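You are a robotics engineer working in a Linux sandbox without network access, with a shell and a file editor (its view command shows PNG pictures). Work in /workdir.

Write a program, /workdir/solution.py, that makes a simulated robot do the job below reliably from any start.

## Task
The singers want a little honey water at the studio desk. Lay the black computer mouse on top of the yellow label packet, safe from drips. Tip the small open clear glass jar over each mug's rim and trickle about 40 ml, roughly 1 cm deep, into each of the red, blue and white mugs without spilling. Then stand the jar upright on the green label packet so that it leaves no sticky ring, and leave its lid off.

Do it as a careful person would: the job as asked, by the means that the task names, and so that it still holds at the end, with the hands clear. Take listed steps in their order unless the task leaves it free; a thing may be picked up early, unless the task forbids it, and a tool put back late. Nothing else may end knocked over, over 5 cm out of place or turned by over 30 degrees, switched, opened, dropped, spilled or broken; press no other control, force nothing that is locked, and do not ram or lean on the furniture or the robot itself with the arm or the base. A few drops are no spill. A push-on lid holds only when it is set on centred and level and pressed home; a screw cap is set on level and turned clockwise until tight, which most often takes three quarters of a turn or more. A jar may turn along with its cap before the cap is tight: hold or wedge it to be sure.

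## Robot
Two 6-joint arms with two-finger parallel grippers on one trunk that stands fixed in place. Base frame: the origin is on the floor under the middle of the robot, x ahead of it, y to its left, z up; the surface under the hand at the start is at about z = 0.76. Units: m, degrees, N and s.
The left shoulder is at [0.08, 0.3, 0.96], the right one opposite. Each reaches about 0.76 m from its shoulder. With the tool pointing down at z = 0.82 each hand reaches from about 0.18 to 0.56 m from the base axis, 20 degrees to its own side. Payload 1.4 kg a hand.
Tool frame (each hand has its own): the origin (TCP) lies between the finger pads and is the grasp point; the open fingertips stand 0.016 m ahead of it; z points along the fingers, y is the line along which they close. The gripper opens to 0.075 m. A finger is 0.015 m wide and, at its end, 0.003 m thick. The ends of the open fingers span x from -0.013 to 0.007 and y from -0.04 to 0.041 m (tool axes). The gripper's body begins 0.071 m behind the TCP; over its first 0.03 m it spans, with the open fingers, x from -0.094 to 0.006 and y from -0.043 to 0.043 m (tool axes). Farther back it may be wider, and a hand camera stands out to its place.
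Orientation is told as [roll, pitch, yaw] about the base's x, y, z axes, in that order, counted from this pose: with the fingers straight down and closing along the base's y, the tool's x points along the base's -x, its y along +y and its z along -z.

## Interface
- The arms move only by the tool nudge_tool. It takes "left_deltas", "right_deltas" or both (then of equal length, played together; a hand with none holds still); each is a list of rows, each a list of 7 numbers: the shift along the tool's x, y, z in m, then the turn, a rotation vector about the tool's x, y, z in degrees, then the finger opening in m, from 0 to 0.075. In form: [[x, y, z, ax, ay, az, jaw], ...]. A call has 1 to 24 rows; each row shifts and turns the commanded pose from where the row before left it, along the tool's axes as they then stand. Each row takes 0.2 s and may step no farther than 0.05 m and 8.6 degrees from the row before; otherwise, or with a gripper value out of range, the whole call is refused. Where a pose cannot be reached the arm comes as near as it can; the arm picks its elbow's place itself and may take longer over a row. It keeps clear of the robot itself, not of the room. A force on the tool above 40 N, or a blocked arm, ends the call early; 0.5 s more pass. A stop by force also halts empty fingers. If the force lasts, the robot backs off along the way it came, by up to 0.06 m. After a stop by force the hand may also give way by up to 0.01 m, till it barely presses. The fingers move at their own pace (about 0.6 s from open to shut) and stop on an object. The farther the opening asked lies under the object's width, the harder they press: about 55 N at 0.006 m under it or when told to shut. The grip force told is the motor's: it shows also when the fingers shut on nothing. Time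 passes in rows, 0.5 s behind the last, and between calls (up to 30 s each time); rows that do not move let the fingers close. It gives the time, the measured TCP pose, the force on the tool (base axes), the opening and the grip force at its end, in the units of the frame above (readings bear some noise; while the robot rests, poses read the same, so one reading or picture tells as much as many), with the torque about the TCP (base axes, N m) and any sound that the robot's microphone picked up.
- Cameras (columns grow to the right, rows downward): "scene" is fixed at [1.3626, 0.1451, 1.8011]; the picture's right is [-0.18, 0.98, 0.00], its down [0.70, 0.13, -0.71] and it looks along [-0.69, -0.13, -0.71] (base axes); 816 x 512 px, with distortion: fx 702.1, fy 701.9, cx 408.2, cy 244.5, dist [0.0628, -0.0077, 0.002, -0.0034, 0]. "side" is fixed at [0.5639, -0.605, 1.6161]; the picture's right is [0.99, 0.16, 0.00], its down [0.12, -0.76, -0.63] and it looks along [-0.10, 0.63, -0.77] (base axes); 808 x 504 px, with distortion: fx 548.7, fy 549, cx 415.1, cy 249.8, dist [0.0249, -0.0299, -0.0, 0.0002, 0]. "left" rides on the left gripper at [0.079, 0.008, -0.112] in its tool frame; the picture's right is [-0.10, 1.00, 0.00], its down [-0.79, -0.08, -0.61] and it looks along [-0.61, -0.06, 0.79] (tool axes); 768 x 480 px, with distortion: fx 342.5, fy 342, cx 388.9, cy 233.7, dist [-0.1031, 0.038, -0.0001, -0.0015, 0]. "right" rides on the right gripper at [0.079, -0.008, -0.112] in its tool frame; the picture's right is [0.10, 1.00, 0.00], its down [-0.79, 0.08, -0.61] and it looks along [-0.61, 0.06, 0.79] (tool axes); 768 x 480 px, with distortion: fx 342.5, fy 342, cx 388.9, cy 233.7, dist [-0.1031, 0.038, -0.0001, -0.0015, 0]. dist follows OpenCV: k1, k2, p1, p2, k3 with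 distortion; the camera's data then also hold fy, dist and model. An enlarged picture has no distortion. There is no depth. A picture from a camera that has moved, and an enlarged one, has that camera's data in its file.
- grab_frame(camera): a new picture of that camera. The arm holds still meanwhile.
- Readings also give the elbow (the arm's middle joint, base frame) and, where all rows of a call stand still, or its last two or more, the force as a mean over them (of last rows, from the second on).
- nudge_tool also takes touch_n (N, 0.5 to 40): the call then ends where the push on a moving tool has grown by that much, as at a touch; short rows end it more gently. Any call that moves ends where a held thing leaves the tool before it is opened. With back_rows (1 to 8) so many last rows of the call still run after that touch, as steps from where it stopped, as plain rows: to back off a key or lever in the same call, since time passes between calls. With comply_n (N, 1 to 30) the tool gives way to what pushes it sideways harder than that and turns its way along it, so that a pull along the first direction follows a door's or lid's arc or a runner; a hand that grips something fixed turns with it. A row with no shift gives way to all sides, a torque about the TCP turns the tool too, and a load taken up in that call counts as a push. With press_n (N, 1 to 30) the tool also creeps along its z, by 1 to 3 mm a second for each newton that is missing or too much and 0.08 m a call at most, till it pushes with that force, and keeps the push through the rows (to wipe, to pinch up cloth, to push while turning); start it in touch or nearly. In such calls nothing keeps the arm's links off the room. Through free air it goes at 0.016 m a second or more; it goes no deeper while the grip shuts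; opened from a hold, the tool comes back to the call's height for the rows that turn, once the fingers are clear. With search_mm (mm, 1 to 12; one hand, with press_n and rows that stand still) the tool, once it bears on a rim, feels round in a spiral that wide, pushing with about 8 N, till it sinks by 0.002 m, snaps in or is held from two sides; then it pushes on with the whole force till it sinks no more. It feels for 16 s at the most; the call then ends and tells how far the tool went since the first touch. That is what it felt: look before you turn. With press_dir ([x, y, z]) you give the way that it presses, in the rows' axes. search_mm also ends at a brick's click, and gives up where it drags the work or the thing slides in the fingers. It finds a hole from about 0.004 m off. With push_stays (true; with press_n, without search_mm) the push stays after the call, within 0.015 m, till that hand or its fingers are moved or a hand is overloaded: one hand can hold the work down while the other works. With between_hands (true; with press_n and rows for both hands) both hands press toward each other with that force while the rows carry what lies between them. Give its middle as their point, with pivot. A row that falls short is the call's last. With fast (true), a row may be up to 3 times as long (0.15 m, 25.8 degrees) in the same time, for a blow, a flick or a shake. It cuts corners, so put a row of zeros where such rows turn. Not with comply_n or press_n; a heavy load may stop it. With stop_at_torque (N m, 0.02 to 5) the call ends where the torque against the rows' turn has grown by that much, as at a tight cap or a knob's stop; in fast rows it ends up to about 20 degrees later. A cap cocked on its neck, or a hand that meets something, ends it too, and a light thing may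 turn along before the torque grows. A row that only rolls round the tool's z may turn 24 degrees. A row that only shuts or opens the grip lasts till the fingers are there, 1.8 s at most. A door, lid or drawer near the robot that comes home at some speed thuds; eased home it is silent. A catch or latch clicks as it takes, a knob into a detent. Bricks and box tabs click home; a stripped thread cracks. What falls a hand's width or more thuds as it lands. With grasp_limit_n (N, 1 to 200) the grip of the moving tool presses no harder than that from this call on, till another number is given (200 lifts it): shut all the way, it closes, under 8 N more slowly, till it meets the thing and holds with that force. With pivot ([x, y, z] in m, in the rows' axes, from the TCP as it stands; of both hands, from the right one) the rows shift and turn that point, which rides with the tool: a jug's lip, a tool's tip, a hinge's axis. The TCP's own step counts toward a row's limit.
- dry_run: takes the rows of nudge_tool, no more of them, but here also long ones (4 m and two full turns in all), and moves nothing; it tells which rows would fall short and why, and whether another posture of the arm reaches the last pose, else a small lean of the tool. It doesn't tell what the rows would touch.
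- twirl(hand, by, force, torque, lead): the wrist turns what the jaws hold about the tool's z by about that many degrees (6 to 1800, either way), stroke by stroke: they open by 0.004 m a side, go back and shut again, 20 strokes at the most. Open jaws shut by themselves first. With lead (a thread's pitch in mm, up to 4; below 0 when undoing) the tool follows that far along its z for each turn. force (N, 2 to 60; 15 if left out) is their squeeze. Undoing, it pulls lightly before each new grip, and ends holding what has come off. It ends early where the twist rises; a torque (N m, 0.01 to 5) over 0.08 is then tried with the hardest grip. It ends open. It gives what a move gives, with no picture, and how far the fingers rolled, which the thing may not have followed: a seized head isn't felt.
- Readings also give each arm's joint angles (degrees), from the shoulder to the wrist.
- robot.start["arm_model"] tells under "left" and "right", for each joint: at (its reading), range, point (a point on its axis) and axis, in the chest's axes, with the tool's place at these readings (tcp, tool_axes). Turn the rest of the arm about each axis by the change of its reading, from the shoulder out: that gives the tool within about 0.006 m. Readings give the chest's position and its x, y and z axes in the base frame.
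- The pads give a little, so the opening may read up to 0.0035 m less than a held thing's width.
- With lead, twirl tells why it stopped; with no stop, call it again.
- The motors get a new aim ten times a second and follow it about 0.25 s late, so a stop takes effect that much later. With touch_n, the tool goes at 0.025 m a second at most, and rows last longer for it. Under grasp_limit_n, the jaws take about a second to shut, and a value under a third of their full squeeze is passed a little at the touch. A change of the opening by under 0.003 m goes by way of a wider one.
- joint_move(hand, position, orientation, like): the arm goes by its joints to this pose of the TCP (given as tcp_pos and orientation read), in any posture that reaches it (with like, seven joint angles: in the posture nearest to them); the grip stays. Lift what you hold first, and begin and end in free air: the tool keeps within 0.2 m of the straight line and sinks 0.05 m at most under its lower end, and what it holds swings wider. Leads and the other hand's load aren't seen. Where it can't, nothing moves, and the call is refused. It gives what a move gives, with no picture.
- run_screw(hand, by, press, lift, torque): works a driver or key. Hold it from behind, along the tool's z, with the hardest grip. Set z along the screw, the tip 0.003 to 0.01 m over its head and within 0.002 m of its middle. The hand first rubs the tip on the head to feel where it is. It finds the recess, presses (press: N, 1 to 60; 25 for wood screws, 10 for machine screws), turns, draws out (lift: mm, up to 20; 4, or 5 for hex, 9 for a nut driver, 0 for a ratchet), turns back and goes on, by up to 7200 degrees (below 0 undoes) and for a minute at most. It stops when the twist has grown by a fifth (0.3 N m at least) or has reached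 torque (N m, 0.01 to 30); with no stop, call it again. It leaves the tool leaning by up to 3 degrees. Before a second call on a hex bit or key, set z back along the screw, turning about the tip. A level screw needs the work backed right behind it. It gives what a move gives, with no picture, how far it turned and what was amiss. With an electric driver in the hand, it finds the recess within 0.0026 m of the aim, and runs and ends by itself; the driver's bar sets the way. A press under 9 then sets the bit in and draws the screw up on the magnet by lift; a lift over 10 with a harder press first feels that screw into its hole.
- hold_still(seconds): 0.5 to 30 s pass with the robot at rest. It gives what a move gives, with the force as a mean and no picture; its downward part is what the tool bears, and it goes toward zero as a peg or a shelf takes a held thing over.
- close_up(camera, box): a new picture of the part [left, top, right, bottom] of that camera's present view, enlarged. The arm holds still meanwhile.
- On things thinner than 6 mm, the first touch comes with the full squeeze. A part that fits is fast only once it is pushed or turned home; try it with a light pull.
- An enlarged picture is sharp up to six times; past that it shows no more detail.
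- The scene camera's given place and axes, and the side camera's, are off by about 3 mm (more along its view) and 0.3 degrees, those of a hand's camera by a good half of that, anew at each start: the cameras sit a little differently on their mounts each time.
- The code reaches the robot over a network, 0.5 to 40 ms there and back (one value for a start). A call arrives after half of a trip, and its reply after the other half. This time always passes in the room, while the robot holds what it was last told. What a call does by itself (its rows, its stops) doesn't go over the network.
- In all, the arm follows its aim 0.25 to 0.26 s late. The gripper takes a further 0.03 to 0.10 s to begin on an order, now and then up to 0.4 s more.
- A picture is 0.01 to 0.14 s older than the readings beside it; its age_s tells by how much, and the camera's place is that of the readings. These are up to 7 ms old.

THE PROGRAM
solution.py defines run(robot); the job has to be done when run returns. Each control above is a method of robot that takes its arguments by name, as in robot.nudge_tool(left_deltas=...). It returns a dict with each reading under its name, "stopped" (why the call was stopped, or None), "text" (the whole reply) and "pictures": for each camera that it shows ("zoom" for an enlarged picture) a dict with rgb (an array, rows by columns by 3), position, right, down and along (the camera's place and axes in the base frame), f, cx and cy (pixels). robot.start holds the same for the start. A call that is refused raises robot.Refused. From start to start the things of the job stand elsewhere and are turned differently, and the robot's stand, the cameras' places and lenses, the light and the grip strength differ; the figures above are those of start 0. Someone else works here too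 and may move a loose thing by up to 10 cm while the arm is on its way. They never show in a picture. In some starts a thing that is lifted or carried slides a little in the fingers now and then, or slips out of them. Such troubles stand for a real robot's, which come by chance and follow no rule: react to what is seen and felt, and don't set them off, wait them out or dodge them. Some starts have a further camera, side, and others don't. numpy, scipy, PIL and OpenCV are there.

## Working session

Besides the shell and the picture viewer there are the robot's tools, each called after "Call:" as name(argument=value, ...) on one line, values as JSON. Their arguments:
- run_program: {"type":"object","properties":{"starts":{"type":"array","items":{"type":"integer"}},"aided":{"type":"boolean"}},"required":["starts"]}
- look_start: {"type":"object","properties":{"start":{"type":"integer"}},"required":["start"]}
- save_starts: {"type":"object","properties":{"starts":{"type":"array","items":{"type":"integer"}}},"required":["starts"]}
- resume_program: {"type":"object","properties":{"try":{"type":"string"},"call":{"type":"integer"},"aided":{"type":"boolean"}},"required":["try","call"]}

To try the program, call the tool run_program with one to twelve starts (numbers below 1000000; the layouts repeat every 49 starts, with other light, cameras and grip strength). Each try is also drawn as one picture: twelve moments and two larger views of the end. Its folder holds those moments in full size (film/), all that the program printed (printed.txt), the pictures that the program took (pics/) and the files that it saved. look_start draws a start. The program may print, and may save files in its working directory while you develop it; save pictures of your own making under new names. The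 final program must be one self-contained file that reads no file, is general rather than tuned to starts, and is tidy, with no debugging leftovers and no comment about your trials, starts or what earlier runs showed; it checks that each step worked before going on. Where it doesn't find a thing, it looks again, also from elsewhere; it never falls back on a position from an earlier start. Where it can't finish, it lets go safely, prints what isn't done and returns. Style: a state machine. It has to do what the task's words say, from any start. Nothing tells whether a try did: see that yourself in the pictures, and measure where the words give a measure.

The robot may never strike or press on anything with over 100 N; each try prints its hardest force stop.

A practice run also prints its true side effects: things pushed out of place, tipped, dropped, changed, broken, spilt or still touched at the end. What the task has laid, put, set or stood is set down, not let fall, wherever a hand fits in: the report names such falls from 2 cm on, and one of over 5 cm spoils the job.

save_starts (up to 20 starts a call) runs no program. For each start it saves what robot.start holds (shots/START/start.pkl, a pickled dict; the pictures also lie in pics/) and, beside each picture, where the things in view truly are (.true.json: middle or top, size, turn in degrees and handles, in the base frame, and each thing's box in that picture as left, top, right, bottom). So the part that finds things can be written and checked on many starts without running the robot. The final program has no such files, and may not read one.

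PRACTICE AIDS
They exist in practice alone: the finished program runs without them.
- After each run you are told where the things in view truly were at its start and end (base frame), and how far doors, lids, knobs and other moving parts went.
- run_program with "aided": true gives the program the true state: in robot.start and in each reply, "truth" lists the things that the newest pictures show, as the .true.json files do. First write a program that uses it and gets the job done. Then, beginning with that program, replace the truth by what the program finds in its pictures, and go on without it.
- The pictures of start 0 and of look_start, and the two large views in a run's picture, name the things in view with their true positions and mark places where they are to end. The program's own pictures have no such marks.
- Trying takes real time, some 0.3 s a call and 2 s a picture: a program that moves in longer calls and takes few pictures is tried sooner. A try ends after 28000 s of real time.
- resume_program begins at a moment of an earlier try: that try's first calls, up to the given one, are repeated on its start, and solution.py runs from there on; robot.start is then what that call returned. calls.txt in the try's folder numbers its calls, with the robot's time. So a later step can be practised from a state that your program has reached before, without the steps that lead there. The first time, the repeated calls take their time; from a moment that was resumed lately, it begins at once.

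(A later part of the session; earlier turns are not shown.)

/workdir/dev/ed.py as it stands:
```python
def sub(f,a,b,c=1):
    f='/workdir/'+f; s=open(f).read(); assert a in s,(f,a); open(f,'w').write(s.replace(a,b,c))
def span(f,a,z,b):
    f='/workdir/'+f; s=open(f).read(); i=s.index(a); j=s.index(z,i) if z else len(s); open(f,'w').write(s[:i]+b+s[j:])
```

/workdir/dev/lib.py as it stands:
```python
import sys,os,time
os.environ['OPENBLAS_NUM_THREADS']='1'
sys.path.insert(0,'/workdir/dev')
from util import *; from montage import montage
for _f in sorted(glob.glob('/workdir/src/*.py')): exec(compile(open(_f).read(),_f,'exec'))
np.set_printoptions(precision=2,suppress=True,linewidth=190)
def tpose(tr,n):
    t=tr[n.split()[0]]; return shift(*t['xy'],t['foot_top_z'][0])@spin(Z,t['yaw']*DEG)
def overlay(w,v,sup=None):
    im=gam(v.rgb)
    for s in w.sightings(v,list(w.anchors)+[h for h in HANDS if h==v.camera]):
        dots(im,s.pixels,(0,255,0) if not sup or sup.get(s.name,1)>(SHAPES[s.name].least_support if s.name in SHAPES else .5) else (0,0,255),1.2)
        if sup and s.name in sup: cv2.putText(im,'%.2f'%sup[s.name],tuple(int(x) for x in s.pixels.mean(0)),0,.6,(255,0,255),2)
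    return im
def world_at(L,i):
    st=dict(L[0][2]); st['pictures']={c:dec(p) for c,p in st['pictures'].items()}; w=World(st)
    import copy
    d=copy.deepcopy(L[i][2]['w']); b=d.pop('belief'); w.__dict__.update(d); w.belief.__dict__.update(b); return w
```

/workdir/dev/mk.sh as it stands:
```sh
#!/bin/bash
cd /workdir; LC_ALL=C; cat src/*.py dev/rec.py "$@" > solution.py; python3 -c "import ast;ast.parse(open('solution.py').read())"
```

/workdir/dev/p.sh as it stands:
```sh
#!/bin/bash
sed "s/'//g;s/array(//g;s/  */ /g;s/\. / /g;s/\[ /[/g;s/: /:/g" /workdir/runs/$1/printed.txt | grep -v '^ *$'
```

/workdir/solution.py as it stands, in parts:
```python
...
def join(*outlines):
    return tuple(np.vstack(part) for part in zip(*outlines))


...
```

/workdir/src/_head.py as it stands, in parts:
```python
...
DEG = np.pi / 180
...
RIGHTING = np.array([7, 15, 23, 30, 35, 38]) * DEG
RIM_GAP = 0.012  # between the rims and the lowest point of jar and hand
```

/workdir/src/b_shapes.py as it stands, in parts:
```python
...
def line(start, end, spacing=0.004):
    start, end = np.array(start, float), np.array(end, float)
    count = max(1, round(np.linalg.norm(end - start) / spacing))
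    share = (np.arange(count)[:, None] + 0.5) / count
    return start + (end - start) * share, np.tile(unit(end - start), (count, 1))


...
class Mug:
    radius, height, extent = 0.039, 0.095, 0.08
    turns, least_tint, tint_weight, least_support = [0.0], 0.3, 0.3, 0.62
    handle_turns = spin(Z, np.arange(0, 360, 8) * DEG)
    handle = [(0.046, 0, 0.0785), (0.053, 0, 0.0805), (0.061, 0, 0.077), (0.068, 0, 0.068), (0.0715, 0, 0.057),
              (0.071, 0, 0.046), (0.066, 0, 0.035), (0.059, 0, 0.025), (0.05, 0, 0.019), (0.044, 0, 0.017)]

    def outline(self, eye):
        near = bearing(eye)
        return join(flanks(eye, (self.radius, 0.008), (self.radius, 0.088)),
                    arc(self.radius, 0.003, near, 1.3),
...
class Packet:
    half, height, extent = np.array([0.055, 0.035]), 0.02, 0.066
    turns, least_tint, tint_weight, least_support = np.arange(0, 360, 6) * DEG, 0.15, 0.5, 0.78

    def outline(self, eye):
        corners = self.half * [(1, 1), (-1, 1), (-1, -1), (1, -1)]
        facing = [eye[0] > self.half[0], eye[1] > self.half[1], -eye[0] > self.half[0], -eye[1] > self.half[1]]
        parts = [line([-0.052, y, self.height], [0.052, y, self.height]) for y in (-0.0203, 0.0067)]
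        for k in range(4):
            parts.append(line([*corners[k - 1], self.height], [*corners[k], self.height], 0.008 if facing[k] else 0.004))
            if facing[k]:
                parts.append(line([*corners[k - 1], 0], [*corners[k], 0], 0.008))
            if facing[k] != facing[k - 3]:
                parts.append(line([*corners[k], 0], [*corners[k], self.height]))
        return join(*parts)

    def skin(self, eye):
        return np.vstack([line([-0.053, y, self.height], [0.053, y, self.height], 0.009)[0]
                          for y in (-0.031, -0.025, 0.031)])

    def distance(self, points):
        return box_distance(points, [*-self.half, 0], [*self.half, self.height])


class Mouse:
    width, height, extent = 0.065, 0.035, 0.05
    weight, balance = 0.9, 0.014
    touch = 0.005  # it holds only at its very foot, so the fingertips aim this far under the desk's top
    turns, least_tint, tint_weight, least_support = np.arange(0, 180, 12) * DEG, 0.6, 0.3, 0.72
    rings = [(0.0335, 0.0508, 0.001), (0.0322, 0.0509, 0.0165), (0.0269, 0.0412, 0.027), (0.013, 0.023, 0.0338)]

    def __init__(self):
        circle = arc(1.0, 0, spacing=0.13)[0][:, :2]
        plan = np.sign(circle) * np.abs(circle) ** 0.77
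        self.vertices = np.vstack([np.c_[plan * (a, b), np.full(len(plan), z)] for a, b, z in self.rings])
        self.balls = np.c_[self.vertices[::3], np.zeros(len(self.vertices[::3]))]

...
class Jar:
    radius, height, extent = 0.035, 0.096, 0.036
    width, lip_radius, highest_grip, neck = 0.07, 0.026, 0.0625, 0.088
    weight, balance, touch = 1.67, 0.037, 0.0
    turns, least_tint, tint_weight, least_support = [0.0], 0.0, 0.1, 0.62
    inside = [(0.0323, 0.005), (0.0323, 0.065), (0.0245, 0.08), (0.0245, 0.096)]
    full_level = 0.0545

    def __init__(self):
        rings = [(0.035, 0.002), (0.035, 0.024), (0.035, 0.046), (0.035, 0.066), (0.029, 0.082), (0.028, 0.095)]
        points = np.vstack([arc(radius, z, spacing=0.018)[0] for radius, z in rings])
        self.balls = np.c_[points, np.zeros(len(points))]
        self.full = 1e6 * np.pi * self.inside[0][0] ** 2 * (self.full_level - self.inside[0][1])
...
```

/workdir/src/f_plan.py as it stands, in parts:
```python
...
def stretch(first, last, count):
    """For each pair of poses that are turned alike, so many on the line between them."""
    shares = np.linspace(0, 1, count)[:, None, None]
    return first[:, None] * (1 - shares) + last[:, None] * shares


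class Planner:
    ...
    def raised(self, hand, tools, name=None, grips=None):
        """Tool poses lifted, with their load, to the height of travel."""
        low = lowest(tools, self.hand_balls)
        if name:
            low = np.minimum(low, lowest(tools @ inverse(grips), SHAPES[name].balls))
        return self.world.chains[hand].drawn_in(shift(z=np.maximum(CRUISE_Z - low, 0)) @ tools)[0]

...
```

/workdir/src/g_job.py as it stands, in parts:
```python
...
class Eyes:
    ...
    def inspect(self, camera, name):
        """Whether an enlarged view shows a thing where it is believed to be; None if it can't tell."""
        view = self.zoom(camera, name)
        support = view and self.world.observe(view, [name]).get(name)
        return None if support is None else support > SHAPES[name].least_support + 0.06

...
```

```bash
cd /workdir/dev; python3 - <<'E'
from ed import *
sub('src/b_shapes.py',"np.arange(0, 180, 12) * DEG, 0.6, 0.3, 0.72","np.arange(0, 180, 12) * DEG, 0.6, 0.3, 0.7")
sub('src/b_shapes.py',"[0.0], 0.3, 0.3, 0.62","[0.0], 0.3, 0.3, 0.6")
sub('src/b_shapes.py',"[0.0], 0.0, 0.1, 0.62","[0.0], 0.0, 0.1, 0.58")
sub('src/b_shapes.py',"0.15, 0.5, 0.78","0.15, 0.5, 0.76")
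sub('src/g_job.py',"least_support + 0.06","least_support + 0.08")
E
cd /workdir; for r in runs/018_*; do echo $r; dev/p.sh $(basename $r) | grep -E "^(NO SIDE|[A-Z_]+:|Not|The job|\{)" | sort | uniq -c | head -5; done; cd dev; python3 t11.py $(cd ../runs; ls -d 018_start{12,19,30,31,32,33,34}) 2>&1 | cut -c1-200 | tail -45
```

```text
runs/018_start12
      1 The job is done.
      1 {red:40, blue:37, white:40}
runs/018_start15
      1 NO SIDE
      1 Not done:the mouse is not on the yellow packet; the jar is not on the green packet; the red mug lacks its portion; the blue mug lacks its portion; the white mug lacks its portion
     10 TAKE:not where it was:mouse
      1 {red:0, blue:0, white:0}
runs/018_start19
      1 NO SIDE
      1 The job is done.
      1 {red:40, blue:41, white:39}
runs/018_start30
      1 NO SIDE
      1 The job is done.
      1 {red:41, blue:40, white:38}
runs/018_start31
      1 NO SIDE
      1 The job is done.
      1 {red:39, blue:40, white:39}
runs/018_start32
      1 NO SIDE
      1 The job is done.
      1 {red:40, blue:43, white:39}
runs/018_start33
      1 NO SIDE
      1 The job is done.
      1 {red:40, blue:41, white:40}
runs/018_start34
      1 The job is done.
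      1 {red:41, blue:42, white:41}
runs/018_start8
      1 NO SIDE
      1 Not done:the mouse is not on the yellow packet; the jar is not on the green packet; the red mug lacks its portion; the blue mug lacks its portion; the white mug lacks its portion
      1 Not found:jar
      1 TAKE:stopped in row 13 (left hand):the held thing left the tool; the commanded pose is now the measured one
      1 TAKE:stopped in row 17 (right hand):the held thing left the tool; the commanded pose is now the measured one
018_start12 100 z 46 dip 29 fw 15 lean 53.4->71.0 clear 23.1 at drop 8 lip [-1.14  0.37 47.51]
018_start12 115 z 47 dip 29 fw 15 lean 60.0->78.2 clear 23.4 at drop 8 lip [-3.72  1.89 37.52]
018_start12 130 z 46 dip 29 fw 15 lean 68.1->87.4 clear 23.7 at drop 0 lip [-3.42  0.73 39.02]
018_start19 98 z 53 dip 26 fw 9 lean 52.3->70.9 clear 17.7 at drop 10 lip [-0.66 11.54 47.31]
018_start19 114 z 54 dip 26 fw 15 lean 59.8->79.0 clear 21.7 at drop 0 lip [-4.    1.58 39.11]
018_start19 129 z 53 dip 26 fw 15 lean 68.0->87.9 clear 22.3 at drop 0 lip [-3.57  1.09 37.44]
018_start30 91 z 49 dip 29 fw 15 lean 52.3->71.0 clear 21.3 at drop 8 lip [-5.53  1.96 52.57]
018_start30 107 z 48 dip 29 fw 16 lean 60.2->79.2 clear 23.6 at drop 0 lip [-4.58  0.76 37.34]
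018_start30 122 z 48 dip 29 fw 15 lean 68.8->87.8 clear 23.2 at drop 0 lip [-3.88  0.23 40.68]
018_start31 97 z 46 dip 29 fw 16 lean 53.1->71.1 clear 24.2 at drop 8 lip [-1.4   1.85 48.66]
018_start31 112 z 47 dip 29 fw 15 lean 59.8->78.9 clear 24.8 at drop 0 lip [-2.58  3.18 38.06]
018_start31 127 z 47 dip 29 fw 15 lean 67.9->87.7 clear 25.2 at drop 0 lip [-4.98  2.24 39.34]
018_start32 92 z 46 dip 30 fw 15 lean 52.3->70.9 clear 22.9 at drop 8 lip [-5.22  1.3  47.71]
018_start32 107 z 45 dip 30 fw 15 lean 59.5->79.6 clear 24.3 at drop 0 lip [-4.25  2.04 36.55]
018_start32 122 z 45 dip 30 fw 16 lean 69.1->88.6 clear 24.8 at drop 0 lip [-2.83  1.55 39.  ]
018_start33 92 z 50 dip 29 fw 16 lean 52.7->70.8 clear 21.1 at drop 8 lip [-6.39  1.62 45.76]
018_start33 109 z 48 dip 29 fw 16 lean 60.0->79.2 clear 21.8 at drop 8 lip [-5.34  2.58 39.45]
018_start33 125 z 49 dip 29 fw 15 lean 68.5->88.3 clear 21.8 at drop 0 lip [-5.1  -0.44 40.16]
018_start34 97 z 49 dip 29 fw 12 lean 52.6->71.2 clear 20.5 at drop 10 lip [-5.47 -3.42 45.49]
018_start34 112 z 49 dip 29 fw 15 lean 60.7->79.7 clear 22.6 at drop 8 lip [-1.44  0.08 39.95]
018_start34 127 z 50 dip 29 fw 16 lean 68.8->89.2 clear 22.1 at drop 0 lip [-2.26 -0.57 38.71]
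```

```bash
cd /workdir; python3 - <<'E'
import re,glob,numpy as np
for tag in('016','017','018'):
    Z=[]
    for f in glob.glob(f'runs/{tag}_*/printed.txt'):
        st=''
        for l in open(f):
            if l.startswith('=='): st=l.split()[1]
            m=re.match(r'(\d+) [LR] [\d.]+ \[.*?\] e \[(.*?)\]',l)
            if m and st=='pour': Z.append((float(m[2].split()[2]),f[9:16],m[1]))
    Z.sort(); print(tag,len(Z),Z[:6],np.std([z[0] for z in Z]))
E
```

```text
016 229 [(-13.5, 'start22', '108'), (-10.9, 'start22', '79'), (-10.5, 'start22', '98'), (-10.3, 'start15', '107'), (-9.2, 'start19', '101'), (-8.9, 'start30', '80')] 4.65459619378504
017 184 [(-12.2, 'start14', '118'), (-11.6, 'start18', '96'), (-11.1, 'start14', '124'), (-9.7, 'start26', '114'), (-9.0, 'start20', '92'), (-9.0, 'start26', '88')] 4.5884141512553605
018 129 [(-10.0, 'start19', '94'), (-8.3, 'start19', '90'), (-6.6, 'start34', '91'), (-6.3, 'start31', '91'), (-5.3, 'start33', '92'), (-5.2, 'start32', '93')] 4.154910474705964
```

```bash
cd /workdir; sed -i 's/^RIM_GAP = 0.012/RIM_GAP = 0.015/' src/_head.py; cat > dev/final.sh <<'E'
#!/bin/bash
cd /workdir; python3 - <<'P'
import glob
open('solution.py','w').write('\n\n\n'.join(open(f).read().strip('\n') for f in sorted(glob.glob('src/*.py')))+'\n')
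P
E
chmod +x dev/final.sh; dev/final.sh; python3 -m pyflakes solution.py; python3 -m pycodestyle --max-line-length=120 solution.py; python3 - <<'E'
import re,ast,collections
s=open('solution.py').read()
for i,l in enumerate(s.split('\n'),1):
    if len(l)>120: print(i,len(l),l)
c=collections.Counter(re.findall(r'[A-Za-z_]\w*',s)); t=ast.parse(s); N=set()
for n in ast.walk(t):
    if isinstance(n,(ast.FunctionDef,ast.ClassDef)): N.add(n.name)
    if isinstance(n,ast.Name) and isinstance(n.ctx,ast.Store): N.add(n.id)
    if isinstance(n,ast.Attribute) and isinstance(n.ctx,ast.Store): N.add(n.attr)
U={n.id for n in ast.walk(t) if isinstance(n,ast.Name) and isinstance(n.ctx,ast.Load)}|{n.attr for n in ast.walk(t) if isinstance(n,ast.Attribute) and isinstance(n.ctx,ast.Load)}
print(N-U)
for f in ast.walk(t):
    if isinstance(f,ast.FunctionDef):
        st={n.id for n in ast.walk(f) if isinstance(n,ast.Name) and isinstance(n.ctx,ast.Store)}|{a.arg for a in f.args.args}; ld={n.id for n in ast.walk(f) if isinstance(n,ast.Name) and isinstance(n.ctx,ast.Load)}
        if st-ld-{'_','self'}: print(f.name,st-ld)
E
```

```text
319 121             parts.append(line([*corners[k - 1], self.height], [*corners[k], self.height], 0.008 if facing[k] else 0.004))
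1174 121         ways = np.concatenate([loaded, stretch(backs, tools, 4)[:, 1:3], stretch(backs, self.raised(hand, backs), 5)], 1)
{'extent', '_', '__init__', '__getitem__'}
skin {'eye'}
skin {'eye'}
python3.13: No module named pyflakes
python3.13: No module named pycodestyle
```

```bash
cd /workdir/dev; python3 - <<'E'
from ed import *
f='src/b_shapes.py'
sub(f,"radius, height, extent = 0.039, 0.095, 0.08","radius, height = 0.039, 0.095")
sub(f,"half, height, extent = np.array([0.055, 0.035]), 0.02, 0.066","half, height = np.array([0.055, 0.035]), 0.02")
sub(f,"width, height, extent = 0.065, 0.035, 0.05","width, height = 0.065, 0.035")
sub(f,"radius, height, extent = 0.035, 0.096, 0.036","radius, height = 0.035, 0.096")
sub(f,"            parts.append(line([*corners[k - 1], self.height], [*corners[k], self.height], 0.008 if facing[k] else 0.004))\n",
"            spacing = 0.008 if facing[k] else 0.004\n            parts.append(line([*corners[k - 1], self.height], [*corners[k], self.height], spacing))\n")
sub('src/f_plan.py',"        ways = np.concatenate([loaded, stretch(backs, tools, 4)[:, 1:3], stretch(backs, self.raised(hand, backs), 5)], 1)\n",
"        empty = stretch(backs, tools, 4)[:, 1:3], stretch(backs, self.raised(hand, backs), 5)\n        ways = np.concatenate([loaded, *empty], 1)\n")
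E
cd ..; grep -n extent src/*.py dev/j1.py dev/lib.py; dev/mk.sh dev/j1.py; cp -r src src_bak019
```

```text
(no output)
```

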